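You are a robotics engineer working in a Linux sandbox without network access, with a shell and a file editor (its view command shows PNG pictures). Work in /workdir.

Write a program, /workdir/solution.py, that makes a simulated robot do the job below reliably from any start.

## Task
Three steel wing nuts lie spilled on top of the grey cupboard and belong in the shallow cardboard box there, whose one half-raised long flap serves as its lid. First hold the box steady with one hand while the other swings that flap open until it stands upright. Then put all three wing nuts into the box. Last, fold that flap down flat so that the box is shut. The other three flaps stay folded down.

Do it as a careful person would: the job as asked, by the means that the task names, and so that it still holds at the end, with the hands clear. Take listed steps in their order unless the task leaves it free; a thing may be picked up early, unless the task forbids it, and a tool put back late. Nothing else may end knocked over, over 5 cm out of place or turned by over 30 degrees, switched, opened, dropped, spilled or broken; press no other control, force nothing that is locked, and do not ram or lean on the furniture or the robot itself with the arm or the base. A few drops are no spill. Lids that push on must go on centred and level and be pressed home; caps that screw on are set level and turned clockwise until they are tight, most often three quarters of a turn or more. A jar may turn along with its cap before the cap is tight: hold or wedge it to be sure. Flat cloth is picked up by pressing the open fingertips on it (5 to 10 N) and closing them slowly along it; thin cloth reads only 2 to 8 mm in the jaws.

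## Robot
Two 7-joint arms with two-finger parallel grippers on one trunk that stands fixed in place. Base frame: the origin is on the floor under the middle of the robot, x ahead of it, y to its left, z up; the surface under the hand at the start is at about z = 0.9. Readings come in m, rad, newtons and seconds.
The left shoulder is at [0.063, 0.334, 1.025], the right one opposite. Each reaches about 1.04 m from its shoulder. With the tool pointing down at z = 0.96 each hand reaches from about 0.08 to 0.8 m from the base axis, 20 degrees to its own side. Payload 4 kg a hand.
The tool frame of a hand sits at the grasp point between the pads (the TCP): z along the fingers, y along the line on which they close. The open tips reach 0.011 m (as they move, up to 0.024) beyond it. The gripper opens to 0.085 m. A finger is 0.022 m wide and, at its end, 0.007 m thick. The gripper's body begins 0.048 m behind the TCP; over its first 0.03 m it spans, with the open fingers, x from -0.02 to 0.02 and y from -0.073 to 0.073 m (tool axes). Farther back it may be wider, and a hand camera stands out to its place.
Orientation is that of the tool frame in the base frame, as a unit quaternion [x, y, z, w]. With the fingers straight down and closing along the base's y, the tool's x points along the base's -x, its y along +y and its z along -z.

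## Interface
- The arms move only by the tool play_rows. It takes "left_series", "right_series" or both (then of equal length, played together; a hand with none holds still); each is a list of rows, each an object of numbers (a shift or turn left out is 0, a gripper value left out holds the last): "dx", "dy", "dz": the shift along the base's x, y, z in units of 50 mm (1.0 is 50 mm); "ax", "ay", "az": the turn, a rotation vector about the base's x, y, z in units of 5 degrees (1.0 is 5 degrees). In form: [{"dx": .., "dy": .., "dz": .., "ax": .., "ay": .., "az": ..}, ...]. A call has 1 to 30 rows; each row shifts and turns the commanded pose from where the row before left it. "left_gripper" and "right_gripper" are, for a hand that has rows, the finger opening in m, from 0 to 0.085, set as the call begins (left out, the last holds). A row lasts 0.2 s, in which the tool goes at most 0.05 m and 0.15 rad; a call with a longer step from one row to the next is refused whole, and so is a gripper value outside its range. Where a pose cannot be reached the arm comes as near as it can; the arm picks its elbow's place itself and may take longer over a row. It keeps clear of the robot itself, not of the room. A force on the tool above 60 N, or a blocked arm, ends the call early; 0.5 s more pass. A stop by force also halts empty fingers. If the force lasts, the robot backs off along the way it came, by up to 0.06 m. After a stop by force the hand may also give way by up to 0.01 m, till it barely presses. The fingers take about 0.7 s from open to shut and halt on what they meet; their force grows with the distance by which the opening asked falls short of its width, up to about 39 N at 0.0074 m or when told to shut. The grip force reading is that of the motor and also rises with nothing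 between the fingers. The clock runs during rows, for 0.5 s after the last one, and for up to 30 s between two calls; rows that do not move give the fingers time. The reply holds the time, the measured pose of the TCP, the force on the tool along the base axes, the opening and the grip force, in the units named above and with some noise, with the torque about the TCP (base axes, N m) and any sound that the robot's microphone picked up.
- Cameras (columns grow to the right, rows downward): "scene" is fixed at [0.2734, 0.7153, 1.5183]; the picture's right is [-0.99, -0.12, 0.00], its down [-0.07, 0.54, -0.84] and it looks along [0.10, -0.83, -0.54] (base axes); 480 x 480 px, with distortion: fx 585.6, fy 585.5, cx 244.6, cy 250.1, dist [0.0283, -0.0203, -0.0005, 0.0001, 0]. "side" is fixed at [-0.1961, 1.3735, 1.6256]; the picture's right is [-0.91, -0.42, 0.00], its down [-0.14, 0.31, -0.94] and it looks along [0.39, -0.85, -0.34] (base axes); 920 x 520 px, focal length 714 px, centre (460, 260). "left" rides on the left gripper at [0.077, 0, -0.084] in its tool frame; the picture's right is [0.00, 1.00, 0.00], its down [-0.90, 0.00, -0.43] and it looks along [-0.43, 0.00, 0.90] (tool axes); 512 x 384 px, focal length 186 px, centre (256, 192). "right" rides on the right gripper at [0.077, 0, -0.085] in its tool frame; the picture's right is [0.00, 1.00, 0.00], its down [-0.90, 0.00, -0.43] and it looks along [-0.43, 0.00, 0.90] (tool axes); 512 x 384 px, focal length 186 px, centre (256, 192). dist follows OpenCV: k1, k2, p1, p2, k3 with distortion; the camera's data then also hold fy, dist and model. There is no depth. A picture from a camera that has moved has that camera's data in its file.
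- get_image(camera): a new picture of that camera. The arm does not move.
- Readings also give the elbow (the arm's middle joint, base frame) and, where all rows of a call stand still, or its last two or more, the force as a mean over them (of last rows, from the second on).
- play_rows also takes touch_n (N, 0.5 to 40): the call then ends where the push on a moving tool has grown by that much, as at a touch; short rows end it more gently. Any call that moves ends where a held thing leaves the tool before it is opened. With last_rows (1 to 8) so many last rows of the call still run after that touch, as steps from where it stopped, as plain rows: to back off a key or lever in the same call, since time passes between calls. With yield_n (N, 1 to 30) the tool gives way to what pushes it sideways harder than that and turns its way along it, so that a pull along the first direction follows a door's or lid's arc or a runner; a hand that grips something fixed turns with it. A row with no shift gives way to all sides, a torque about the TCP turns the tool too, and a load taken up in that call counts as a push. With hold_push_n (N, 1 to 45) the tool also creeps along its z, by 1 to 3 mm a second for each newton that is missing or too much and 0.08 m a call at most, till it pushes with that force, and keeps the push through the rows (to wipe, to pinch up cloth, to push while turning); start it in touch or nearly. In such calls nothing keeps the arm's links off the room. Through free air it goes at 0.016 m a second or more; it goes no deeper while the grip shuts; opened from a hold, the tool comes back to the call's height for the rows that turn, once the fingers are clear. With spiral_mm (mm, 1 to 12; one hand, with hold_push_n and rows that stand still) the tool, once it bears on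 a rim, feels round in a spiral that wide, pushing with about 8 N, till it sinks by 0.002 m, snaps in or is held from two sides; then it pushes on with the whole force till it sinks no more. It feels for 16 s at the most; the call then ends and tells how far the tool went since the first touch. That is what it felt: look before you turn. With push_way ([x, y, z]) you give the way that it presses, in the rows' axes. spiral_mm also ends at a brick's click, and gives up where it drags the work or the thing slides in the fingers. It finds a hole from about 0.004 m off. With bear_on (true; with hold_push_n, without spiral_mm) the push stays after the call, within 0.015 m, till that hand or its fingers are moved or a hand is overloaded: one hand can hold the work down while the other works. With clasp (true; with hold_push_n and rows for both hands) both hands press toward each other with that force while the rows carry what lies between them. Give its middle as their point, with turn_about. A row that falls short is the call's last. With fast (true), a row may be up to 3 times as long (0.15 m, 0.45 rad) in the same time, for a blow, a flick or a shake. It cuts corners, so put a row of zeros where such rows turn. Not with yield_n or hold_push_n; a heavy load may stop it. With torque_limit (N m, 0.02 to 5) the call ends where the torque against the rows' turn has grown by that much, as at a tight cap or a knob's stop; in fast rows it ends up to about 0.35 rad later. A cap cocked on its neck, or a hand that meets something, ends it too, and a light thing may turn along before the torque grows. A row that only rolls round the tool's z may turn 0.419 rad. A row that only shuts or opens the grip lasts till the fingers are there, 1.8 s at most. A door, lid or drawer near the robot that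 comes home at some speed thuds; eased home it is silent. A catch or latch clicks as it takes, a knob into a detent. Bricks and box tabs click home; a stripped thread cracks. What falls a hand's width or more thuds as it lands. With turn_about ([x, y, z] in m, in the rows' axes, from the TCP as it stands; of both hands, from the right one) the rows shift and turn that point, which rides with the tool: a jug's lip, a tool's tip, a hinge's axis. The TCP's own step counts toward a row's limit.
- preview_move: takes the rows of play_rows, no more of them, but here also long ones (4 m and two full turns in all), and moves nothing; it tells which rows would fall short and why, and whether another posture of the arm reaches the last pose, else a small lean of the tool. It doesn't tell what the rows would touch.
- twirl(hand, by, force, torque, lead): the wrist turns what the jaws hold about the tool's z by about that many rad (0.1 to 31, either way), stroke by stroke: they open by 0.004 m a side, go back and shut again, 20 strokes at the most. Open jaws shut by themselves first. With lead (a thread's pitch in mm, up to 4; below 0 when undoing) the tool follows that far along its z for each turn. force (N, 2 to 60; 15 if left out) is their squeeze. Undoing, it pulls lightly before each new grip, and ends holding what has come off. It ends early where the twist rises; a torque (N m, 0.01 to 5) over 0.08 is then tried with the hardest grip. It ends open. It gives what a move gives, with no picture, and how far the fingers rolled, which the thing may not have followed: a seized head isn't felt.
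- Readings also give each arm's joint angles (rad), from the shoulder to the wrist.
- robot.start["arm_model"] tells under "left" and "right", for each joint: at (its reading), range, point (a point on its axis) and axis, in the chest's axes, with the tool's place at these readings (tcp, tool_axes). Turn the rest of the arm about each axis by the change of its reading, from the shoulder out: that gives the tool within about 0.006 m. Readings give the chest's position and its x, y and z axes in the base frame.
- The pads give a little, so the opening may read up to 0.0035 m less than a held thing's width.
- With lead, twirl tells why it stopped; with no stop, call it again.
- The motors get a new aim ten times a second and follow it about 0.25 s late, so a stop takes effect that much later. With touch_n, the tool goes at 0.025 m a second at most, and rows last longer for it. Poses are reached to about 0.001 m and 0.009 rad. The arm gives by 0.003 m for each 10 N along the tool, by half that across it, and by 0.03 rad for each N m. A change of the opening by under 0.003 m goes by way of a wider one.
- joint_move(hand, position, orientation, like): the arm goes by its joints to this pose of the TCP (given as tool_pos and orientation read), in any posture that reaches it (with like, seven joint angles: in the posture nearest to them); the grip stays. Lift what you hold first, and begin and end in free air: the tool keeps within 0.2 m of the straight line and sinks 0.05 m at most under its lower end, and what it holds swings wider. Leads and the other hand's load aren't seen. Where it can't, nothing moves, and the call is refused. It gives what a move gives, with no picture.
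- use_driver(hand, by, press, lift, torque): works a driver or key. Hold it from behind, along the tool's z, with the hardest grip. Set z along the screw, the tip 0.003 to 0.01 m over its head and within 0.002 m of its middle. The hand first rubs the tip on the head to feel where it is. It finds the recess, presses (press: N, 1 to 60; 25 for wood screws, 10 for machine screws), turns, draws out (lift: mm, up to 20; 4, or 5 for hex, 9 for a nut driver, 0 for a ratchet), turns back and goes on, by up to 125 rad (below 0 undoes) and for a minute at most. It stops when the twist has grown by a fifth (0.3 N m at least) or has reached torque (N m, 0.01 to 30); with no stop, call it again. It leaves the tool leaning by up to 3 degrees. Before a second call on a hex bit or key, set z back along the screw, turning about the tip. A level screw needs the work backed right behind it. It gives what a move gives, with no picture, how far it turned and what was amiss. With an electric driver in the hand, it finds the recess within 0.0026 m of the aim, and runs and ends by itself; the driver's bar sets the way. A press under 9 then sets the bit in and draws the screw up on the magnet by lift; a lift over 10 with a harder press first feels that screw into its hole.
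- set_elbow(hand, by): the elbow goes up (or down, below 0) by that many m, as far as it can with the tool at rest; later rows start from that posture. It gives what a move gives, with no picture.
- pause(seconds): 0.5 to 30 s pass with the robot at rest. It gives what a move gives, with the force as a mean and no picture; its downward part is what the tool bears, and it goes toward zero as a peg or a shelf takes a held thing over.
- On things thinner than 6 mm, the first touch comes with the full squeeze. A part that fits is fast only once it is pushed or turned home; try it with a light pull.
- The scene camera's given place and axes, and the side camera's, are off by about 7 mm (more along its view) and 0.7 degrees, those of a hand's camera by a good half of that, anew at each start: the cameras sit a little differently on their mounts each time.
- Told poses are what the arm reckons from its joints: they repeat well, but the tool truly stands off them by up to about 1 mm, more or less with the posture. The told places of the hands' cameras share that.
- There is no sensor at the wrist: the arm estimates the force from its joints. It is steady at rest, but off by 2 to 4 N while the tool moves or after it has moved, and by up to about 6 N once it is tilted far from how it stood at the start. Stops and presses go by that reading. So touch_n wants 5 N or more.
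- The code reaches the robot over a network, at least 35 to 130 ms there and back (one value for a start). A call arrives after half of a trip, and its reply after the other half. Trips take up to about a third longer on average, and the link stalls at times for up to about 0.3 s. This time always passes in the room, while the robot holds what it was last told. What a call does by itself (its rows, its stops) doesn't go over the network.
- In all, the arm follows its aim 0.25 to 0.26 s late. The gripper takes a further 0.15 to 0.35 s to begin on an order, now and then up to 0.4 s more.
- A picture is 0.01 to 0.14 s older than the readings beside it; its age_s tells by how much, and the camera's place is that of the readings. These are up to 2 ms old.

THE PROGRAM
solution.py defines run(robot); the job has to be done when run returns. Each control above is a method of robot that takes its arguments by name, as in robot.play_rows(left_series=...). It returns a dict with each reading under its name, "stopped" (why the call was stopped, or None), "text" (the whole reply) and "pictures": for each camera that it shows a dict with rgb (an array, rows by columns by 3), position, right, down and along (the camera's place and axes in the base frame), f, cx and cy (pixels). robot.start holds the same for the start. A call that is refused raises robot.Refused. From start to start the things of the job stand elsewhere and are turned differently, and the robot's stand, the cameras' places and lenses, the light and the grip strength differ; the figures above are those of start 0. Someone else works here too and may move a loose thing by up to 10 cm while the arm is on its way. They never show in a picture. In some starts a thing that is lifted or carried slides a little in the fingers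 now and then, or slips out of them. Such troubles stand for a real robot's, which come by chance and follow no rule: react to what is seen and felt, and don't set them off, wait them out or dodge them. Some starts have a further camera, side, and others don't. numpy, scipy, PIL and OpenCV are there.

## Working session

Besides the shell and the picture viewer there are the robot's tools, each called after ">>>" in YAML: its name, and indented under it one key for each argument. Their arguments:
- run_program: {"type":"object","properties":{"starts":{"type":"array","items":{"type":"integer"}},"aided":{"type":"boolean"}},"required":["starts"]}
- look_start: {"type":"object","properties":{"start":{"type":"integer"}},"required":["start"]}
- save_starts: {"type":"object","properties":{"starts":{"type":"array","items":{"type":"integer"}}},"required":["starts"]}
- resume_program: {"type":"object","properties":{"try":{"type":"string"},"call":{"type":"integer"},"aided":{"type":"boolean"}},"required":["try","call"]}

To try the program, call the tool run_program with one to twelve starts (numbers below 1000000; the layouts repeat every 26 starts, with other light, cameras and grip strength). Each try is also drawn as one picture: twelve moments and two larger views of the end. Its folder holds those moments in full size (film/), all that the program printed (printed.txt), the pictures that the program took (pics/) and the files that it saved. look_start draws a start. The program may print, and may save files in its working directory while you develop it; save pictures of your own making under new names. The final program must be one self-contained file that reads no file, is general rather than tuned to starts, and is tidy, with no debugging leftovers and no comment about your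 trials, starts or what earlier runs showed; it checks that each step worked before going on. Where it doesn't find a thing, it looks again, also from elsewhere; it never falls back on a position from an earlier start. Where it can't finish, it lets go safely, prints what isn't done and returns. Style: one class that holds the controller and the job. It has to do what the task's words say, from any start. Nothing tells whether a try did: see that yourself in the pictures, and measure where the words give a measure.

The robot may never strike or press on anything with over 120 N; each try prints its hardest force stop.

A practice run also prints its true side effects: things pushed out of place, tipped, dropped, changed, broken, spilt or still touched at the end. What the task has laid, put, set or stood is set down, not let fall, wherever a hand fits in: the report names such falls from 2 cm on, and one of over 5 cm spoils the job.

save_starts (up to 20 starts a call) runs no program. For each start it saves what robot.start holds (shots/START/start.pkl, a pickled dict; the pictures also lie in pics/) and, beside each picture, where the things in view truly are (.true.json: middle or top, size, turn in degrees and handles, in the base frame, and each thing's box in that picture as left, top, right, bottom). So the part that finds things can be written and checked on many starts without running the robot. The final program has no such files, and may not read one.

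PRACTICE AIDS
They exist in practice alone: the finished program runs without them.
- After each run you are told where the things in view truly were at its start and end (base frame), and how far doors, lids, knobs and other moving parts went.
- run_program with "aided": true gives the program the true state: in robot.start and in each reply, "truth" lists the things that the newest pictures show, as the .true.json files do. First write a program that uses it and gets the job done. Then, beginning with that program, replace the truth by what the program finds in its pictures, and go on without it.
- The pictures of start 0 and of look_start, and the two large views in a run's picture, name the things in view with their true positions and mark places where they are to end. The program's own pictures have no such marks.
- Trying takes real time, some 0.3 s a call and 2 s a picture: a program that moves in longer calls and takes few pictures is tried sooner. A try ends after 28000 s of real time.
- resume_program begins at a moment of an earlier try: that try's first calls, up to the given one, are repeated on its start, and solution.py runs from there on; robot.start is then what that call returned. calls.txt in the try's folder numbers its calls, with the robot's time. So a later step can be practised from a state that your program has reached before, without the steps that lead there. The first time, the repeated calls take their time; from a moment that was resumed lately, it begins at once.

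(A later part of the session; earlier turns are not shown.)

>>> run_program:
  starts: [5207,5209,5213,5217,5222,5201,5205,5210,5215,5219,5224,5225]

```text
start 5207: the program ran to its end; ended at 215 s after 118 calls; force stops 0; side effects: none; picture: runs/024_start5207/film.png
truly, at the start (base frame, m): sample carton middle [0.61, -0.166, 0.937], turned 90.0 degrees; sample carton front flap middle [0.679, -0.166, 1.011], turned to 45.0 degrees (shut 90.0, open 0.0); wing nut middle [0.44, -0.113, 0.91], turned -54.0 degrees; wing nut middle [0.363, 0.096, 0.91], turned -47.0 degrees; wing nut middle [0.524, 0.139, 0.91], turned -54.0 degrees; measuring jug middle [0.48, 0.284, 0.972], turned -90.0 degrees; sample carton back flap middle [0.554, -0.166, 0.982], turned to 84.0 degrees (shut 90.0, open 0.0); glue remover spray trigger middle [0.67, 0.155, 1.08], turned to -0.0 degrees (shut 0.0, open 20.0); sample carton right flap middle [0.61, -0.003, 0.972], turned to 89.4 degrees (shut 90.0, open 0.0); glue remover spray middle [0.67, 0.124, 1.012], turned -90.0 degrees; sample carton left flap middle [0.61, -0.329, 0.972], turned to 89.4 degrees (shut 90.0, open 0.0); lid middle [0.5, 0.464, 1.115], turned -90.0 degrees; gear oil bottle middle [0.5, 0.464, 1.011], turned -90.0 degrees
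truly, at the end (base frame, m): sample carton middle [0.61, -0.166, 0.937], turned 90.0 degrees; sample carton front flap middle [0.665, -0.166, 0.977], turned to 90.6 degrees (shut 90.0, open 0.0); wing nut middle [0.654, -0.129, 0.918], turned 1.0 degrees; wing nut middle [0.657, -0.202, 0.918], turned -1.0 degrees; wing nut middle [0.656, -0.165, 0.918], turned -179.0 degrees; lid middle [0.5, 0.464, 1.115], turned -90.0 degrees; measuring jug middle [0.48, 0.284, 0.972], turned -90.0 degrees; gear oil bottle middle [0.5, 0.464, 1.011], turned -90.0 degrees; sample carton back flap middle [0.554, -0.166, 0.977], turned to 90.4 degrees (shut 90.0, open 0.0); sample carton left flap middle [0.61, -0.329, 0.972], turned to 90.0 degrees (shut 90.0, open 0.0); glue remover spray trigger middle [0.67, 0.155, 1.08], turned to -0.0 degrees (shut 0.0, open 20.0)
truly, parts that move: sample carton front flap turns from 90 (shut) to 0 (open) degrees: 45 at the start, -1.6 to 90.6 on the way, 90.6 at the end; sample carton back flap turns from 90 (shut) to 0 (open) degrees: 84 at the start, 84 to 90.6 on the way, 90.4 at the end; glue remover spray trigger turns from 0 (shut) to 20 (open) degrees: -0 at the start, -0 to -0 on the way, -0 at the end; sample carton right flap turns from 90 (shut) to 0 (open) degrees: 89.4 at the start, 89.4 to 90.1 on the way, 90 at the end; sample carton left flap turns from 90 (shut) to 0 (open) degrees: 89.4 at the start, 89.4 to 90.1 on the way, 90 at the end

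start 5209: the program ran to its end; ended at 219 s after 116 calls; force stops 0; side effects: none; picture: runs/024_start5209/film.png
truly, at the start (base frame, m): sample carton middle [0.528, -0.182, 0.937], turned 85.0 degrees; sample carton front flap middle [0.597, -0.188, 1.011], turned to 45.0 degrees (shut 90.0, open 0.0); wing nut middle [0.338, -0.076, 0.91], turned 58.0 degrees; wing nut middle [0.359, -0.225, 0.91], turned -11.0 degrees; wing nut middle [0.517, 0.158, 0.91], turned 55.0 degrees; glue remover spray trigger middle [0.62, 0.182, 1.08], turned to -0.0 degrees (shut 0.0, open 20.0); sample carton right flap middle [0.543, -0.019, 0.972], turned to 89.4 degrees (shut 90.0, open 0.0); glue remover spray middle [0.62, 0.152, 1.012], turned -90.0 degrees; sample carton back flap middle [0.473, -0.177, 0.982], turned to 84.0 degrees (shut 90.0, open 0.0); sample carton left flap middle [0.513, -0.344, 0.972], turned to 89.4 degrees (shut 90.0, open 0.0); measuring jug middle [0.43, 0.312, 0.972], turned -90.0 degrees
truly, at the end (base frame, m): sample carton middle [0.528, -0.182, 0.937], turned 85.0 degrees; sample carton front flap middle [0.584, -0.187, 0.977], turned to 90.6 degrees (shut 90.0, open 0.0); wing nut middle [0.582, -0.15, 0.918], turned 175.0 degrees; wing nut middle [0.564, -0.184, 0.918], turned -5.0 degrees; wing nut middle [0.57, -0.222, 0.918], turned -5.0 degrees; lid middle [0.45, 0.491, 1.115], turned -90.0 degrees; measuring jug middle [0.43, 0.312, 0.972], turned -90.0 degrees; gear oil bottle middle [0.45, 0.491, 1.011], turned -90.0 degrees; sample carton left flap middle [0.513, -0.344, 0.972], turned to 90.0 degrees (shut 90.0, open 0.0); sample carton back flap middle [0.473, -0.177, 0.977], turned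 to 90.3 degrees (shut 90.0, open 0.0); glue remover spray trigger middle [0.62, 0.182, 1.08], turned to -0.0 degrees (shut 0.0, open 20.0); glue remover spray middle [0.62, 0.152, 1.012], turned -90.0 degrees; funnel middle [0.63, 0.411, 0.962], turned -90.0 degrees
truly, parts that move: sample carton front flap turns from 90 (shut) to 0 (open) degrees: 45 at the start, -1.9 to 90.6 on the way, 90.6 at the end; glue remover spray trigger turns from 0 (shut) to 20 (open) degrees: -0 at the start, -0 to -0 on the way, -0 at the end; sample carton right flap turns from 90 (shut) to 0 (open) degrees: 89.4 at the start, 89.4 to 90 on the way, 90 at the end; sample carton back flap turns from 90 (shut) to 0 (open) degrees: 84 at the start, 84 to 90.6 on the way, 90.3 at the end; sample carton left flap turns from 90 (shut) to 0 (open) degrees: 89.4 at the start, 89.4 to 90 on the way, 90 at the end

start 5213: the program ran to its end; ended at 230 s after 119 calls; force stops 0; side effects: none; picture: runs/024_start5213/film.png
truly, at the start (base frame, m): sample carton middle [0.674, -0.101, 0.937], turned 91.0 degrees; sample carton front flap middle [0.743, -0.1, 1.011], turned to 45.0 degrees (shut 90.0, open 0.0); wing nut middle [0.388, 0.076, 0.91], turned -120.0 degrees; sample carton top [0.674, -0.101, 0.908], turned 91.0 degrees; wing nut middle [0.438, -0.009, 0.91], turned 91.0 degrees; wing nut middle [0.361, 0.233, 0.91], turned -61.0 degrees; glue remover spray trigger middle [0.628, 0.271, 1.08], turned to -0.0 degrees (shut 0.0, open 20.0); glue remover spray middle [0.628, 0.24, 1.012], turned -90.0 degrees; measuring jug middle [0.438, 0.4, 0.972], turned -90.0 degrees; sample carton back flap middle [0.618, -0.102, 0.982], turned to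 84.0 degrees (shut 90.0, open 0.0); sample carton right flap middle [0.672, 0.062, 0.972], turned to 89.4 degrees (shut 90.0, open 0.0); sample carton left flap middle [0.676, -0.264, 0.972], turned to 89.4 degrees (shut 90.0, open 0.0)
truly, at the end (base frame, m): sample carton middle [0.674, -0.101, 0.937], turned 91.0 degrees; sample carton front flap middle [0.73, -0.101, 0.977], turned to 90.6 degrees (shut 90.0, open 0.0); wing nut middle [0.72, -0.079, 0.918], turned 1.0 degrees; sample carton top [0.674, -0.101, 0.908], turned 91.0 degrees; wing nut middle [0.72, -0.041, 0.918], turned -179.0 degrees; wing nut middle [0.726, -0.139, 0.918], turned 1.0 degrees; measuring jug middle [0.438, 0.4, 0.972], turned -90.0 degrees; lid middle [0.458, 0.58, 1.115], turned -90.0 degrees; gear oil bottle middle [0.458, 0.58, 1.011], turned -90.0 degrees; glue remover spray trigger middle [0.628, 0.271, 1.08], turned to -0.0 degrees (shut 0.0, open 20.0); glue remover spray middle [0.628, 0.24, 1.012], turned -90.0 degrees
truly, parts that move: sample carton front flap turns from 90 (shut) to 0 (open) degrees: 45 at the start, -1.3 to 90.6 on the way, 90.6 at the end; glue remover spray trigger turns from 0 (shut) to 20 (open) degrees: -0 at the start, -0 to -0 on the way, -0 at the end; sample carton back flap turns from 90 (shut) to 0 (open) degrees: 84 at the start, 84 to 90.6 on the way, 90.4 at the end; sample carton right flap turns from 90 (shut) to 0 (open) degrees: 89.4 at the start, 89.4 to 90.1 on the way, 90 at the end; sample carton left flap turns from 90 (shut) to 0 (open) degrees: 89.4 at the start, 89.4 to 90.1 on the way, 90 at the end

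start 5217: the program ran to its end; ended at 249 s after 119 calls; force stops 0; side effects: none; picture: runs/024_start5217/film.png
truly, at the start (base frame, m): sample carton middle [0.56, -0.176, 0.937], turned 90.0 degrees; sample carton front flap middle [0.629, -0.176, 1.011], turned to 45.0 degrees (shut 90.0, open 0.0); wing nut middle [0.366, -0.095, 0.91], turned -20.0 degrees; wing nut middle [0.416, -0.319, 0.91], turned -127.0 degrees; wing nut middle [0.531, 0.076, 0.91], turned 34.0 degrees; sample carton back flap middle [0.504, -0.176, 0.982], turned to 84.0 degrees (shut 90.0, open 0.0); glue remover spray trigger middle [0.62, 0.145, 1.08], turned to -0.0 degrees (shut 0.0, open 20.0); sample carton right flap middle [0.56, -0.013, 0.972], turned to 89.4 degrees (shut 90.0, open 0.0); sample carton left flap middle [0.56, -0.339, 0.972], turned to 89.4 degrees (shut 90.0, open 0.0); measuring jug middle [0.43, 0.275, 0.972], turned -90.0 degrees; glue remover spray middle [0.62, 0.115, 1.012], turned -90.0 degrees; lid middle [0.45, 0.454, 1.115], turned -90.0 degrees; gear oil bottle middle [0.45, 0.454, 1.011], turned -90.0 degrees
truly, at the end (base frame, m): sample carton middle [0.56, -0.176, 0.937], turned 90.0 degrees; sample carton front flap middle [0.616, -0.176, 0.977], turned to 90.6 degrees (shut 90.0, open 0.0); wing nut middle [0.608, -0.14, 0.918], turned 2.0 degrees; wing nut middle [0.611, -0.211, 0.918], turned 4.0 degrees; wing nut middle [0.61, -0.175, 0.918], turned -180.0 degrees; lid middle [0.45, 0.454, 1.115], turned -90.0 degrees; measuring jug middle [0.43, 0.275, 0.972], turned -90.0 degrees; gear oil bottle middle [0.45, 0.454, 1.011], turned -90.0 degrees; sample carton back flap middle [0.505, -0.176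, 0.977], turned to 90.4 degrees (shut 90.0, open 0.0); sample carton left flap middle [0.56, -0.339, 0.972], turned to 90.0 degrees (shut 90.0, open 0.0); glue remover spray trigger middle [0.62, 0.145, 1.08], turned to -0.0 degrees (shut 0.0, open 20.0); lid middle [0.67, 0.519, 1.11], turned -90.0 degrees; funnel middle [0.63, 0.374, 0.962], turned -90.0 degrees
truly, parts that move: sample carton front flap turns from 90 (shut) to 0 (open) degrees: 45 at the start, -0.7 to 90.6 on the way, 90.6 at the end; sample carton back flap turns from 90 (shut) to 0 (open) degrees: 84 at the start, 84 to 90.6 on the way, 90.4 at the end; glue remover spray trigger turns from 0 (shut) to 20 (open) degrees: -0 at the start, -0 to -0 on the way, -0 at the end; sample carton right flap turns from 90 (shut) to 0 (open) degrees: 89.4 at the start, 89.4 to 90.1 on the way, 90 at the end; sample carton left flap turns from 90 (shut) to 0 (open) degrees: 89.4 at the start, 89.4 to 90.1 on the way, 90 at the end

start 5222: the program ran to its end; ended at 209 s after 116 calls; force stops 0; side effects: none; picture: runs/024_start5222/film.png
truly, at the start (base frame, m): sample carton middle [0.681, -0.137, 0.937], turned 88.0 degrees; sample carton front flap middle [0.75, -0.139, 1.011], turned to 45.0 degrees (shut 90.0, open 0.0); wing nut middle [0.418, -0.223, 0.91], turned -173.0 degrees; wing nut middle [0.473, -0.094, 0.91], turned 70.0 degrees; wing nut middle [0.405, 0.246, 0.91], turned -37.0 degrees; glue remover spray trigger middle [0.67, 0.235, 1.08], turned to -0.0 degrees (shut 0.0, open 20.0); glue remover spray middle [0.67, 0.204, 1.012], turned -90.0 degrees; measuring jug middle [0.48, 0.364, 0.972], turned -90.0 degrees; sample carton right flap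 middle [0.686, 0.026, 0.972], turned to 89.4 degrees (shut 90.0, open 0.0); sample carton back flap middle [0.625, -0.135, 0.982], turned to 84.0 degrees (shut 90.0, open 0.0)
truly, at the end (base frame, m): sample carton middle [0.684, -0.138, 0.937], turned 88.0 degrees; sample carton front flap middle [0.739, -0.14, 0.977], turned to 90.6 degrees (shut 90.0, open 0.0); wing nut middle [0.734, -0.141, 0.918], turned 177.0 degrees; wing nut middle [0.734, -0.178, 0.918], turned 177.0 degrees; wing nut middle [0.734, -0.106, 0.918], turned -3.0 degrees; measuring jug middle [0.48, 0.364, 0.972], turned -90.0 degrees; lid middle [0.5, 0.544, 1.115], turned -90.0 degrees; gear oil bottle middle [0.5, 0.544, 1.011], turned -90.0 degrees; glue remover spray trigger middle [0.67, 0.235, 1.08], turned to -0.0 degrees (shut 0.0, open 20.0)
truly, parts that move: sample carton front flap turns from 90 (shut) to 0 (open) degrees: 45 at the start, -1.1 to 90.6 on the way, 90.6 at the end; glue remover spray trigger turns from 0 (shut) to 20 (open) degrees: -0 at the start, -0 to -0 on the way, -0 at the end; sample carton right flap turns from 90 (shut) to 0 (open) degrees: 89.4 at the start, 89.4 to 90.1 on the way, 90 at the end; sample carton back flap turns from 90 (shut) to 0 (open) degrees: 84 at the start, 84 to 90.6 on the way, 90.4 at the end; sample carton left flap turns from 90 (shut) to 0 (open) degrees: 89.4 at the start, 89.4 to 90.1 on the way, 90 at the end

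start 5201: the program ran to its end; ended at 216 s after 119 calls; force stops 0; side effects: none; picture: runs/024_start5201/film.png
truly, at the start (base frame, m): sample carton middle [0.56, -0.148, 0.937], turned 90.0 degrees; sample carton front flap middle [0.629, -0.148, 1.011], turned to 45.0 degrees (shut 90.0, open 0.0); wing nut middle [0.427, -0.152, 0.91], turned 92.0 degrees; wing nut middle [0.492, 0.119, 0.91], turned 168.0 degrees; wing nut middle [0.394, 0.081, 0.91], turned 61.0 degrees; glue remover spray trigger middle [0.62, 0.173, 1.08], turned to -0.0 degrees (shut 0.0, open 20.0); sample carton right flap middle [0.56, 0.015, 0.972], turned to 89.4 degrees (shut 90.0, open 0.0); glue remover spray middle [0.62, 0.143, 1.012], turned -90.0 degrees; sample carton back flap middle [0.504, -0.148, 0.982], turned to 84.0 degrees (shut 90.0, open 0.0); sample carton left flap middle [0.56, -0.311, 0.972], turned to 89.4 degrees (shut 90.0, open 0.0); measuring jug middle [0.43, 0.303, 0.972], turned -90.0 degrees
truly, at the end (base frame, m): sample carton middle [0.56, -0.141, 0.937], turned 90.0 degrees; sample carton front flap middle [0.615, -0.14, 0.977], turned to 90.6 degrees (shut 90.0, open 0.0); wing nut middle [0.591, -0.206, 0.918], turned 90.0 degrees; wing nut middle [0.602, -0.17, 0.918], turned -90.0 degrees; wing nut middle [0.604, -0.105, 0.918], turned 12.0 degrees; measuring jug middle [0.43, 0.303, 0.972], turned -90.0 degrees; gear oil bottle middle [0.45, 0.482, 1.011], turned -90.0 degrees; sample carton left flap middle [0.561, -0.304, 0.972], turned to 90.0 degrees (shut 90.0, open 0.0); sample carton back flap middle [0.504, -0.141, 0.977], turned to 90.3 degrees (shut 90.0, open 0.0); glue remover spray trigger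 middle [0.62, 0.173, 1.08], turned to -0.0 degrees (shut 0.0, open 20.0); funnel middle [0.63, 0.402, 0.962], turned -90.0 degrees; glue remover spray middle [0.62, 0.143, 1.012], turned -90.0 degrees
truly, parts that move: sample carton front flap turns from 90 (shut) to 0 (open) degrees: 45 at the start, 0.5 to 90.6 on the way, 90.6 at the end; glue remover spray trigger turns from 0 (shut) to 20 (open) degrees: -0 at the start, -0 to -0 on the way, -0 at the end; sample carton right flap turns from 90 (shut) to 0 (open) degrees: 89.4 at the start, 89.4 to 90.1 on the way, 90 at the end; sample carton back flap turns from 90 (shut) to 0 (open) degrees: 84 at the start, 84 to 90.6 on the way, 90.3 at the end; sample carton left flap turns from 90 (shut) to 0 (open) degrees: 89.4 at the start, 89.4 to 90.1 on the way, 90 at the end

start 5205: the program ran to its end; ended at 201 s after 115 calls; force stops 0; side effects: none; picture: runs/024_start5205/film.png
truly, at the start (base frame, m): sample carton middle [0.579, -0.054, 0.937], turned 93.0 degrees; sample carton front flap middle [0.648, -0.05, 1.011], turned to 45.0 degrees (shut 90.0, open 0.0); wing nut middle [0.387, -0.058, 0.91], turned 28.0 degrees; sample carton top [0.579, -0.054, 0.908], turned 93.0 degrees; wing nut middle [0.432, 0.217, 0.91], turned 70.0 degrees; wing nut middle [0.419, 0.093, 0.91], turned 177.0 degrees; sample carton left flap middle [0.588, -0.217, 0.972], turned to 89.4 degrees (shut 90.0, open 0.0); sample carton back flap middle [0.523, -0.057, 0.982], turned to 84.0 degrees (shut 90.0, open 0.0); sample carton right flap middle [0.57, 0.109, 0.972], turned to 89.4 degrees (shut 90.0, open 0.0); glue remover spray trigger middle [0.629, 0.271, 1.08], turned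 to -0.0 degrees (shut 0.0, open 20.0); glue remover spray middle [0.629, 0.24, 1.012], turned -90.0 degrees; measuring jug middle [0.439, 0.4, 0.972], turned -90.0 degrees
truly, at the end (base frame, m): sample carton middle [0.58, -0.054, 0.937], turned 93.0 degrees; sample carton front flap middle [0.635, -0.051, 0.977], turned to 90.6 degrees (shut 90.0, open 0.0); wing nut middle [0.618, -0.115, 0.918], turned 2.0 degrees; wing nut middle [0.628, -0.018, 0.918], turned 2.0 degrees; wing nut middle [0.631, -0.084, 0.918], turned 174.0 degrees; measuring jug middle [0.439, 0.4, 0.972], turned -90.0 degrees; lid middle [0.459, 0.58, 1.115], turned -90.0 degrees; gear oil bottle middle [0.459, 0.58, 1.011], turned -90.0 degrees; glue remover spray trigger middle [0.629, 0.271, 1.08], turned to -0.0 degrees (shut 0.0, open 20.0); sample carton left flap middle [0.588, -0.217, 0.972], turned to 90.0 degrees (shut 90.0, open 0.0); glue remover spray middle [0.629, 0.24, 1.012], turned -90.0 degrees; sample carton back flap middle [0.524, -0.057, 0.977], turned to 90.4 degrees (shut 90.0, open 0.0); sample carton right flap middle [0.571, 0.108, 0.972], turned to 90.0 degrees (shut 90.0, open 0.0)
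truly, parts that move: sample carton front flap turns from 90 (shut) to 0 (open) degrees: 45 at the start, -3.1 to 90.6 on the way, 90.6 at the end; sample carton left flap turns from 90 (shut) to 0 (open) degrees: 89.4 at the start, 89.4 to 90.1 on the way, 90 at the end; sample carton back flap turns from 90 (shut) to 0 (open) degrees: 84 at the start, 84 to 90.6 on the way, 90.4 at the end; sample carton right flap turns from 90 (shut) to 0 (open) degrees: 89.4 at the start, 89.4 to 90.1 on the way, 90 at the end; glue remover spray trigger turns from 0 (shut) to 20 (open) degrees: -0 at the start, -0 to -0 on the way, -0 at the end

start 5210: the program ran to its end; ended at 196 s after 114 calls; force stops 0; side effects: none; picture: runs/024_start5210/film.png
truly, at the start (base frame, m): sample carton middle [0.542, -0.05, 0.937], turned 90.0 degrees; sample carton front flap middle [0.611, -0.05, 1.011], turned to 45.0 degrees (shut 90.0, open 0.0); wing nut middle [0.368, -0.243, 0.91], turned -47.0 degrees; sample carton top [0.542, -0.05, 0.908], turned 90.0 degrees; wing nut middle [0.403, -0.107, 0.91], turned -141.0 degrees; wing nut middle [0.373, 0.152, 0.91], turned 39.0 degrees; sample carton back flap middle [0.486, -0.05, 0.982], turned to 84.0 degrees (shut 90.0, open 0.0); sample carton right flap middle [0.542, 0.113, 0.972], turned to 89.4 degrees (shut 90.0, open 0.0); glue remover spray trigger middle [0.602, 0.271, 1.08], turned to -0.0 degrees (shut 0.0, open 20.0); glue remover spray middle [0.602, 0.24, 1.012], turned -90.0 degrees; sample carton left flap middle [0.542, -0.213, 0.972], turned to 89.4 degrees (shut 90.0, open 0.0); measuring jug middle [0.412, 0.4, 0.972], turned -90.0 degrees
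truly, at the end (base frame, m): sample carton middle [0.54, -0.05, 0.937], turned 90.0 degrees; sample carton front flap middle [0.596, -0.049, 0.977], turned to 90.6 degrees (shut 90.0, open 0.0); wing nut middle [0.584, -0.014, 0.918], turned 2.0 degrees; sample carton top [0.54, -0.05, 0.908], turned 90.0 degrees; wing nut middle [0.585, -0.087, 0.918], turned -160.0 degrees; wing nut middle [0.589, -0.05, 0.918], turned 0.0 degrees; measuring jug middle [0.412, 0.4, 0.972], turned -90.0 degrees; glue remover spray trigger middle [0.602, 0.271, 1.08], turned to -0.0 degrees (shut 0.0, open 20.0); sample carton left flap middle [0.541, -0.213, 0.972], turned to 90.0 degrees (shut 90.0, open 0.0); glue remover spray middle [0.602, 0.24, 1.012], turned -90.0 degrees; sample carton right flap middle [0.539, 0.113, 0.972], turned to 90.0 degrees (shut 90.0, open 0.0); sample carton back flap middle [0.485, -0.05, 0.977], turned to 90.4 degrees (shut 90.0, open 0.0)
truly, parts that move: sample carton front flap turns from 90 (shut) to 0 (open) degrees: 45 at the start, -0.6 to 90.6 on the way, 90.6 at the end; sample carton back flap turns from 90 (shut) to 0 (open) degrees: 84 at the start, 84 to 90.6 on the way, 90.4 at the end; sample carton right flap turns from 90 (shut) to 0 (open) degrees: 89.4 at the start, 89.4 to 90.1 on the way, 90 at the end; glue remover spray trigger turns from 0 (shut) to 20 (open) degrees: -0 at the start, -0 to -0 on the way, -0 at the end; sample carton left flap turns from 90 (shut) to 0 (open) degrees: 89.4 at the start, 89.4 to 90.1 on the way, 90 at the end

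start 5215: the program ran to its end; ended at 205 s after 115 calls; force stops 0; side effects: none; picture: runs/024_start5215/film.png
truly, at the start (base frame, m): sample carton middle [0.61, -0.113, 0.937], turned 90.0 degrees; sample carton front flap middle [0.679, -0.113, 1.011], turned to 45.0 degrees (shut 90.0, open 0.0); wing nut middle [0.465, 0.023, 0.91], turned -44.0 degrees; wing nut middle [0.396, 0.141, 0.91], turned -164.0 degrees; wing nut middle [0.551, 0.149, 0.91], turned 37.0 degrees; measuring jug middle [0.48, 0.337, 0.972], turned -90.0 degrees; sample carton back flap middle [0.554, -0.113, 0.982], turned to 84.0 degrees (shut 90.0, open 0.0); sample carton right flap middle [0.61, 0.05, 0.972], turned to 89.4 degrees (shut 90.0, open 0.0); glue remover spray trigger middle [0.67, 0.207, 1.08], turned to -0.0 degrees (shut 0.0, open 20.0); glue remover spray middle [0.67, 0.177, 1.012], turned -90.0 degrees; sample carton left flap middle [0.61, -0.276, 0.972], turned to 89.4 degrees (shut 90.0, open 0.0); lid middle [0.5, 0.517, 1.115], turned -90.0 degrees; gear oil bottle middle [0.5, 0.517, 1.011], turned -90.0 degrees
truly, at the end (base frame, m): sample carton middle [0.611, -0.113, 0.937], turned 90.0 degrees; sample carton front flap middle [0.666, -0.113, 0.977], turned to 90.6 degrees (shut 90.0, open 0.0); wing nut middle [0.653, -0.08, 0.918], turned 0.0 degrees; wing nut middle [0.658, -0.152, 0.918], turned 179.0 degrees; wing nut middle [0.662, -0.117, 0.918], turned 3.0 degrees; lid middle [0.5, 0.517, 1.115], turned -90.0 degrees; measuring jug middle [0.48, 0.337, 0.972], turned -90.0 degrees; gear oil bottle middle [0.5, 0.517, 1.011], turned -90.0 degrees; sample carton left flap middle [0.611, -0.276, 0.972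], turned to 90.0 degrees (shut 90.0, open 0.0); sample carton back flap middle [0.555, -0.113, 0.977], turned to 90.4 degrees (shut 90.0, open 0.0); glue remover spray trigger middle [0.67, 0.207, 1.08], turned to -0.0 degrees (shut 0.0, open 20.0)
truly, parts that move: sample carton front flap turns from 90 (shut) to 0 (open) degrees: 45 at the start, -0.9 to 90.6 on the way, 90.6 at the end; sample carton back flap turns from 90 (shut) to 0 (open) degrees: 84 at the start, 84 to 90.6 on the way, 90.4 at the end; sample carton right flap turns from 90 (shut) to 0 (open) degrees: 89.4 at the start, 89.4 to 90.1 on the way, 90 at the end; glue remover spray trigger turns from 0 (shut) to 20 (open) degrees: -0 at the start, -0 to -0 on the way, -0 at the end; sample carton left flap turns from 90 (shut) to 0 (open) degrees: 89.4 at the start, 89.4 to 90.1 on the way, 90 at the end

start 5219: the program ran to its end; ended at 199 s after 113 calls; force stops 0; side effects: none; picture: runs/024_start5219/film.png
truly, at the start (base frame, m): sample carton middle [0.541, -0.017, 0.937], turned 95.0 degrees; sample carton front flap middle [0.61, -0.011, 1.011], turned to 45.0 degrees (shut 90.0, open 0.0); wing nut middle [0.338, 0.047, 0.91], turned 145.0 degrees; sample carton top [0.541, -0.017, 0.908], turned 95.0 degrees; wing nut middle [0.358, 0.152, 0.91], turned -125.0 degrees; wing nut middle [0.372, -0.008, 0.91], turned -73.0 degrees; sample carton back flap middle [0.485, -0.021, 0.982], turned to 84.0 degrees (shut 90.0, open 0.0); sample carton right flap middle [0.528, 0.146, 0.972], turned to 89.4 degrees (shut 90.0, open 0.0); sample carton left flap middle [0.554, -0.179, 0.972], turned to 89.4 degrees (shut 90.0, open 0.0); glue remover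 spray trigger middle [0.562, 0.321, 1.08], turned to -0.0 degrees (shut 0.0, open 20.0); glue remover spray middle [0.562, 0.291, 1.012], turned -90.0 degrees; measuring jug middle [0.372, 0.451, 0.972], turned -90.0 degrees
truly, at the end (base frame, m): sample carton middle [0.541, -0.017, 0.937], turned 95.0 degrees; sample carton front flap middle [0.596, -0.013, 0.977], turned to 90.6 degrees (shut 90.0, open 0.0); wing nut middle [0.584, 0.022, 0.918], turned -175.0 degrees; sample carton top [0.541, -0.017, 0.908], turned 95.0 degrees; wing nut middle [0.588, -0.057, 0.918], turned -152.0 degrees; wing nut middle [0.587, -0.027, 0.918], turned -86.0 degrees; measuring jug middle [0.372, 0.451, 0.972], turned -90.0 degrees; glue remover spray trigger middle [0.562, 0.321, 1.08], turned to -0.0 degrees (shut 0.0, open 20.0); lid middle [0.392, 0.63, 1.115], turned -90.0 degrees; glue remover spray middle [0.562, 0.291, 1.012], turned -90.0 degrees; gear oil bottle middle [0.392, 0.63, 1.011], turned -90.0 degrees; sample carton right flap middle [0.528, 0.146, 0.972], turned to 90.0 degrees (shut 90.0, open 0.0); sample carton left flap middle [0.554, -0.179, 0.972], turned to 90.0 degrees (shut 90.0, open 0.0); sample carton back flap middle [0.486, -0.021, 0.977], turned to 90.4 degrees (shut 90.0, open 0.0)
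truly, parts that move: sample carton front flap turns from 90 (shut) to 0 (open) degrees: 45 at the start, -0.3 to 90.6 on the way, 90.6 at the end; sample carton back flap turns from 90 (shut) to 0 (open) degrees: 84 at the start, 84 to 90.6 on the way, 90.4 at the end; sample carton right flap turns from 90 (shut) to 0 (open) degrees: 89.4 at the start, 89.4 to 90.1 on the way, 90 at the end; sample carton left flap turns from 90 (shut) to 0 (open) degrees: 89.4 at the start, 89.4 to 90.1 on the way, 90 at the end; glue remover spray trigger turns from 0 (shut) to 20 (open) degrees: -0 at the start, -0 to -0 on the way, -0 at the end

start 5224: the program ran to its end; ended at 206 s after 115 calls; force stops 0; side effects: none; picture: runs/024_start5224/film.png
truly, at the start (base frame, m): sample carton middle [0.56, -0.084, 0.937], turned 90.0 degrees; sample carton front flap middle [0.629, -0.084, 1.011], turned to 45.0 degrees (shut 90.0, open 0.0); wing nut middle [0.402, -0.192, 0.91], turned -169.0 degrees; sample carton top [0.56, -0.084, 0.908], turned 90.0 degrees; wing nut middle [0.384, 0.061, 0.91], turned 157.0 degrees; wing nut middle [0.501, 0.218, 0.91], turned 177.0 degrees; sample carton right flap middle [0.56, 0.079, 0.972], turned to 89.4 degrees (shut 90.0, open 0.0); sample carton back flap middle [0.504, -0.084, 0.982], turned to 84.0 degrees (shut 90.0, open 0.0); glue remover spray trigger middle [0.62, 0.237, 1.08], turned to -0.0 degrees (shut 0.0, open 20.0); measuring jug middle [0.43, 0.366, 0.972], turned -90.0 degrees; glue remover spray middle [0.62, 0.206, 1.012], turned -90.0 degrees; sample carton left flap middle [0.56, -0.247, 0.972], turned to 89.4 degrees (shut 90.0, open 0.0); lid middle [0.45, 0.546, 1.115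], turned -90.0 degrees
truly, at the end (base frame, m): sample carton middle [0.559, -0.084, 0.937], turned 90.0 degrees; sample carton front flap middle [0.614, -0.083, 0.977], turned to 90.6 degrees (shut 90.0, open 0.0); wing nut middle [0.604, -0.046, 0.918], turned -180.0 degrees; sample carton top [0.559, -0.084, 0.908], turned 90.0 degrees; wing nut middle [0.605, -0.117, 0.918], turned -178.0 degrees; wing nut middle [0.606, -0.084, 0.918], turned -178.0 degrees; measuring jug middle [0.43, 0.366, 0.972], turned -90.0 degrees; lid middle [0.45, 0.546, 1.115], turned -90.0 degrees; gear oil bottle middle [0.45, 0.546, 1.011], turned -90.0 degrees; sample carton left flap middle [0.56, -0.247, 0.972], turned to 90.0 degrees (shut 90.0, open 0.0); glue remover spray trigger middle [0.62, 0.237, 1.08], turned to -0.0 degrees (shut 0.0, open 20.0); sample carton back flap middle [0.503, -0.084, 0.977], turned to 90.4 degrees (shut 90.0, open 0.0); glue remover spray middle [0.62, 0.206, 1.012], turned -90.0 degrees; sample carton right flap middle [0.558, 0.079, 0.972], turned to 90.0 degrees (shut 90.0, open 0.0)
truly, parts that move: sample carton front flap turns from 90 (shut) to 0 (open) degrees: 45 at the start, -1.9 to 90.6 on the way, 90.6 at the end; sample carton right flap turns from 90 (shut) to 0 (open) degrees: 89.4 at the start, 89.4 to 90.1 on the way, 90 at the end; sample carton back flap turns from 90 (shut) to 0 (open) degrees: 84 at the start, 84 to 90.6 on the way, 90.4 at the end; glue remover spray trigger turns from 0 (shut) to 20 (open) degrees: -0 at the start, -0 to -0 on the way, -0 at the end; sample carton left flap turns from 90 (shut) to 0 (open) degrees: 89.4 at the start, 89.4 to 90.1 on the way, 90 at the end

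start 5225: the program ran to its end; ended at 206 s after 117 calls; force stops 0; side effects: none; picture: runs/024_start5225/film.png
truly, at the start (base frame, m): sample carton middle [0.56, -0.13, 0.937], turned 90.0 degrees; sample carton front flap middle [0.629, -0.13, 1.011], turned to 45.0 degrees (shut 90.0, open 0.0); wing nut middle [0.304, -0.05, 0.91], turned -86.0 degrees; sample carton top [0.56, -0.13, 0.908], turned 90.0 degrees; wing nut middle [0.401, 0.122, 0.91], turned 171.0 degrees; wing nut middle [0.333, 0.234, 0.91], turned -164.0 degrees; sample carton back flap middle [0.504, -0.13, 0.982], turned to 84.0 degrees (shut 90.0, open 0.0); sample carton left flap middle [0.56, -0.293, 0.972], turned to 89.4 degrees (shut 90.0, open 0.0); glue remover spray trigger middle [0.62, 0.19, 1.08], turned to -0.0 degrees (shut 0.0, open 20.0); sample carton right flap middle [0.56, 0.033, 0.972], turned to 89.4 degrees (shut 90.0, open 0.0); measuring jug middle [0.43, 0.319, 0.972], turned -90.0 degrees; glue remover spray middle [0.62, 0.159, 1.012], turned -90.0 degrees; lid middle [0.45, 0.5, 1.115], turned -90.0 degrees
truly, at the end (base frame, m): sample carton middle [0.559, -0.13, 0.937], turned 90.0 degrees; sample carton front flap middle [0.614, -0.13, 0.977], turned to 90.6 degrees (shut 90.0, open 0.0); wing nut middle [0.606, -0.169, 0.918], turned 1.0 degrees; sample carton top [0.559, -0.13, 0.908], turned 90.0 degrees; wing nut middle [0.604, -0.132, 0.918], turned -180.0 degrees; wing nut middle [0.604, -0.096, 0.918], turned 179.0 degrees; lid middle [0.45, 0.5, 1.115], turned -90.0 degrees; measuring jug middle [0.43, 0.319, 0.972], turned -90.0 degrees; gear oil bottle middle [0.45, 0.5, 1.011], turned -90.0 degrees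; sample carton left flap middle [0.559, -0.293, 0.972], turned to 90.0 degrees (shut 90.0, open 0.0); sample carton back flap middle [0.503, -0.13, 0.977], turned to 90.4 degrees (shut 90.0, open 0.0); glue remover spray trigger middle [0.62, 0.19, 1.08], turned to -0.0 degrees (shut 0.0, open 20.0); glue remover spray middle [0.62, 0.159, 1.012], turned -90.0 degrees
truly, parts that move: sample carton front flap turns from 90 (shut) to 0 (open) degrees: 45 at the start, -0.5 to 90.6 on the way, 90.6 at the end; sample carton back flap turns from 90 (shut) to 0 (open) degrees: 84 at the start, 84 to 90.6 on the way, 90.4 at the end; sample carton left flap turns from 90 (shut) to 0 (open) degrees: 89.4 at the start, 89.4 to 90.1 on the way, 90 at the end; glue remover spray trigger turns from 0 (shut) to 20 (open) degrees: -0 at the start, -0 to -0 on the way, -0 at the end; sample carton right flap turns from 90 (shut) to 0 (open) degrees: 89.4 at the start, 89.4 to 90.1 on the way, 90 at the end
```

```bash
cd /workdir/runs && for d in 024_*; do echo "== $d: printed: $(wc -c < $d/printed.txt) bytes: $(head -c 300 $d/printed.txt)"; done; head -130 024_start5201/calls.txt | cut -c1-170; ls 024_start5201 024_start5201/pics | head -80
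```

```text
== 024_start5201: printed: 0 bytes: 
== 024_start5205: printed: 0 bytes: 
== 024_start5207: printed: 0 bytes: 
== 024_start5209: printed: 0 bytes: 
== 024_start5210: printed: 0 bytes: 
== 024_start5213: printed: 0 bytes: 
== 024_start5215: printed: 0 bytes: 
== 024_start5217: printed: 0 bytes: 
== 024_start5219: printed: 0 bytes: 
== 024_start5222: printed: 0 bytes: 
== 024_start5224: printed: 0 bytes: 
== 024_start5225: printed: 0 bytes: 
1 3.0 s play_rows
2 7.7 s joint_move
3 10.7 s play_rows
4 10.7 s get_image
5 10.8 s get_image
6 13.2 s play_rows
7 13.3 s get_image
8 13.4 s get_image
9 15.7 s play_rows
10 15.8 s get_image
11 17.6 s play_rows
12 17.6 s get_image
13 17.7 s get_image
14 20.1 s play_rows
15 24.5 s play_rows
16 24.6 s get_image
17 26.0 s play_rows
18 28.8 s play_rows
19 30.3 s play_rows
20 32.5 s play_rows
21 34.8 s play_rows
22 36.3 s play_rows
23 40.0 s play_rows
24 41.1 s play_rows
25 42.9 s play_rows
26 43.0 s get_image
27 45.6 s play_rows
28 45.7 s get_image
29 47.9 s play_rows
30 52.0 s play_rows
31 54.4 s joint_move
32 57.5 s play_rows
33 57.6 s get_image
34 57.7 s get_image
35 60.1 s play_rows
36 60.1 s get_image
37 60.2 s get_image
38 62.6 s play_rows
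39 62.7 s get_image
40 64.3 s play_rows
41 64.4 s get_image
42 64.5 s get_image
43 69.4 s play_rows
44 71.6 s play_rows
45 75.4 s play_rows
46 75.5 s get_image
47 78.5 s play_rows
48 78.6 s get_image
49 80.7 s play_rows
50 81.9 s play_rows
51 83.8 s play_rows
52 86.0 s play_rows
53 87.2 s play_rows
54 89.8 s play_rows
55 89.9 s get_image
56 92.0 s play_rows
57 94.7 s play_rows
58 96.7 s play_rows
59 98.3 s play_rows
60 99.3 s play_rows
61 99.4 s get_image
62 103.0 s play_rows
63 105.7 s play_rows
64 110.5 s play_rows
65 110.6 s get_image
66 112.0 s play_rows
67 113.1 s play_rows
68 115.1 s play_rows
69 117.3 s play_rows
70 118.6 s play_rows
71 123.3 s play_rows
72 123.4 s get_image
73 125.4 s play_rows
74 128.2 s play_rows
75 130.1 s play_rows
76 131.9 s play_rows
77 132.9 s play_rows
78 132.9 s get_image
79 136.6 s play_rows
80 139.4 s joint_move
81 141.8 s play_rows
82 141.9 s get_image
83 144.3 s play_rows
84 145.4 s play_rows
85 147.6 s play_rows
86 149.8 s play_rows
87 151.0 s play_rows
88 153.1 s play_rows
89 153.2 s get_image
90 155.2 s play_rows
91 158.0 s play_rows
92 160.2 s play_rows
93 161.8 s play_rows
94 163.3 s play_rows
95 163.4 s get_image
96 167.4 s play_rows
97 170.1 s play_rows
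98 170.2 s get_image
99 172.7 s play_rows
100 172.8 s get_image
101 177.3 s play_rows
102 181.1 s play_rows
103 181.9 s play_rows
104 184.0 s play_rows
105 188.2 s play_rows
106 189.3 s play_rows
107 192.9 s play_rows
108 193.0 s get_image
109 194.8 s play_rows
110 194.9 s get_image
111 197.7 s play_rows
112 202.4 s play_rows
113 207.7 s play_rows
114 209.1 s play_rows
115 211.9 s play_rows
116 211.9 s get_image
117 213.9 s play_rows
118 214.0 s get_image
119 216.1 s play_rows
024_start5201:
calls.txt
film
film.png
pics
printed.txt
solution.py

024_start5201/pics:
000_left.json
000_left.png
000_right.json
000_right.png
000_scene.json
000_scene.png
000_side.json
000_side.png
005_left.json
005_left.png
006_right.json
006_right.png
009_left.json
009_left.png
010_right.json
010_right.png
012_left.json
012_left.png
014_left.json
014_left.png
015_right.json
015_right.png
019_right.json
019_right.png
032_right.json
032_right.png
035_right.json
035_right.png
042_left.json
042_left.png
043_right.json
043_right.png
045_left.json
045_left.png
046_right.json
046_right.png
049_left.json
049_left.png
051_left.json
051_left.png
052_right.json
052_right.png
058_right.json
058_right.png
060_right.json
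060_right.png
069_right.json
069_right.png
077_right.json
077_right.png
082_right.json
082_right.png
091_right.json
091_right.png
099_right.json
099_right.png
104_right.json
104_right.png
112_right.json
112_right.png
119_right.json
119_right.png
123_right.json
123_right.png
125_right.json
125_right.png
135_right.json
135_right.png
137_right.json
137_right.png
144_right.json
```

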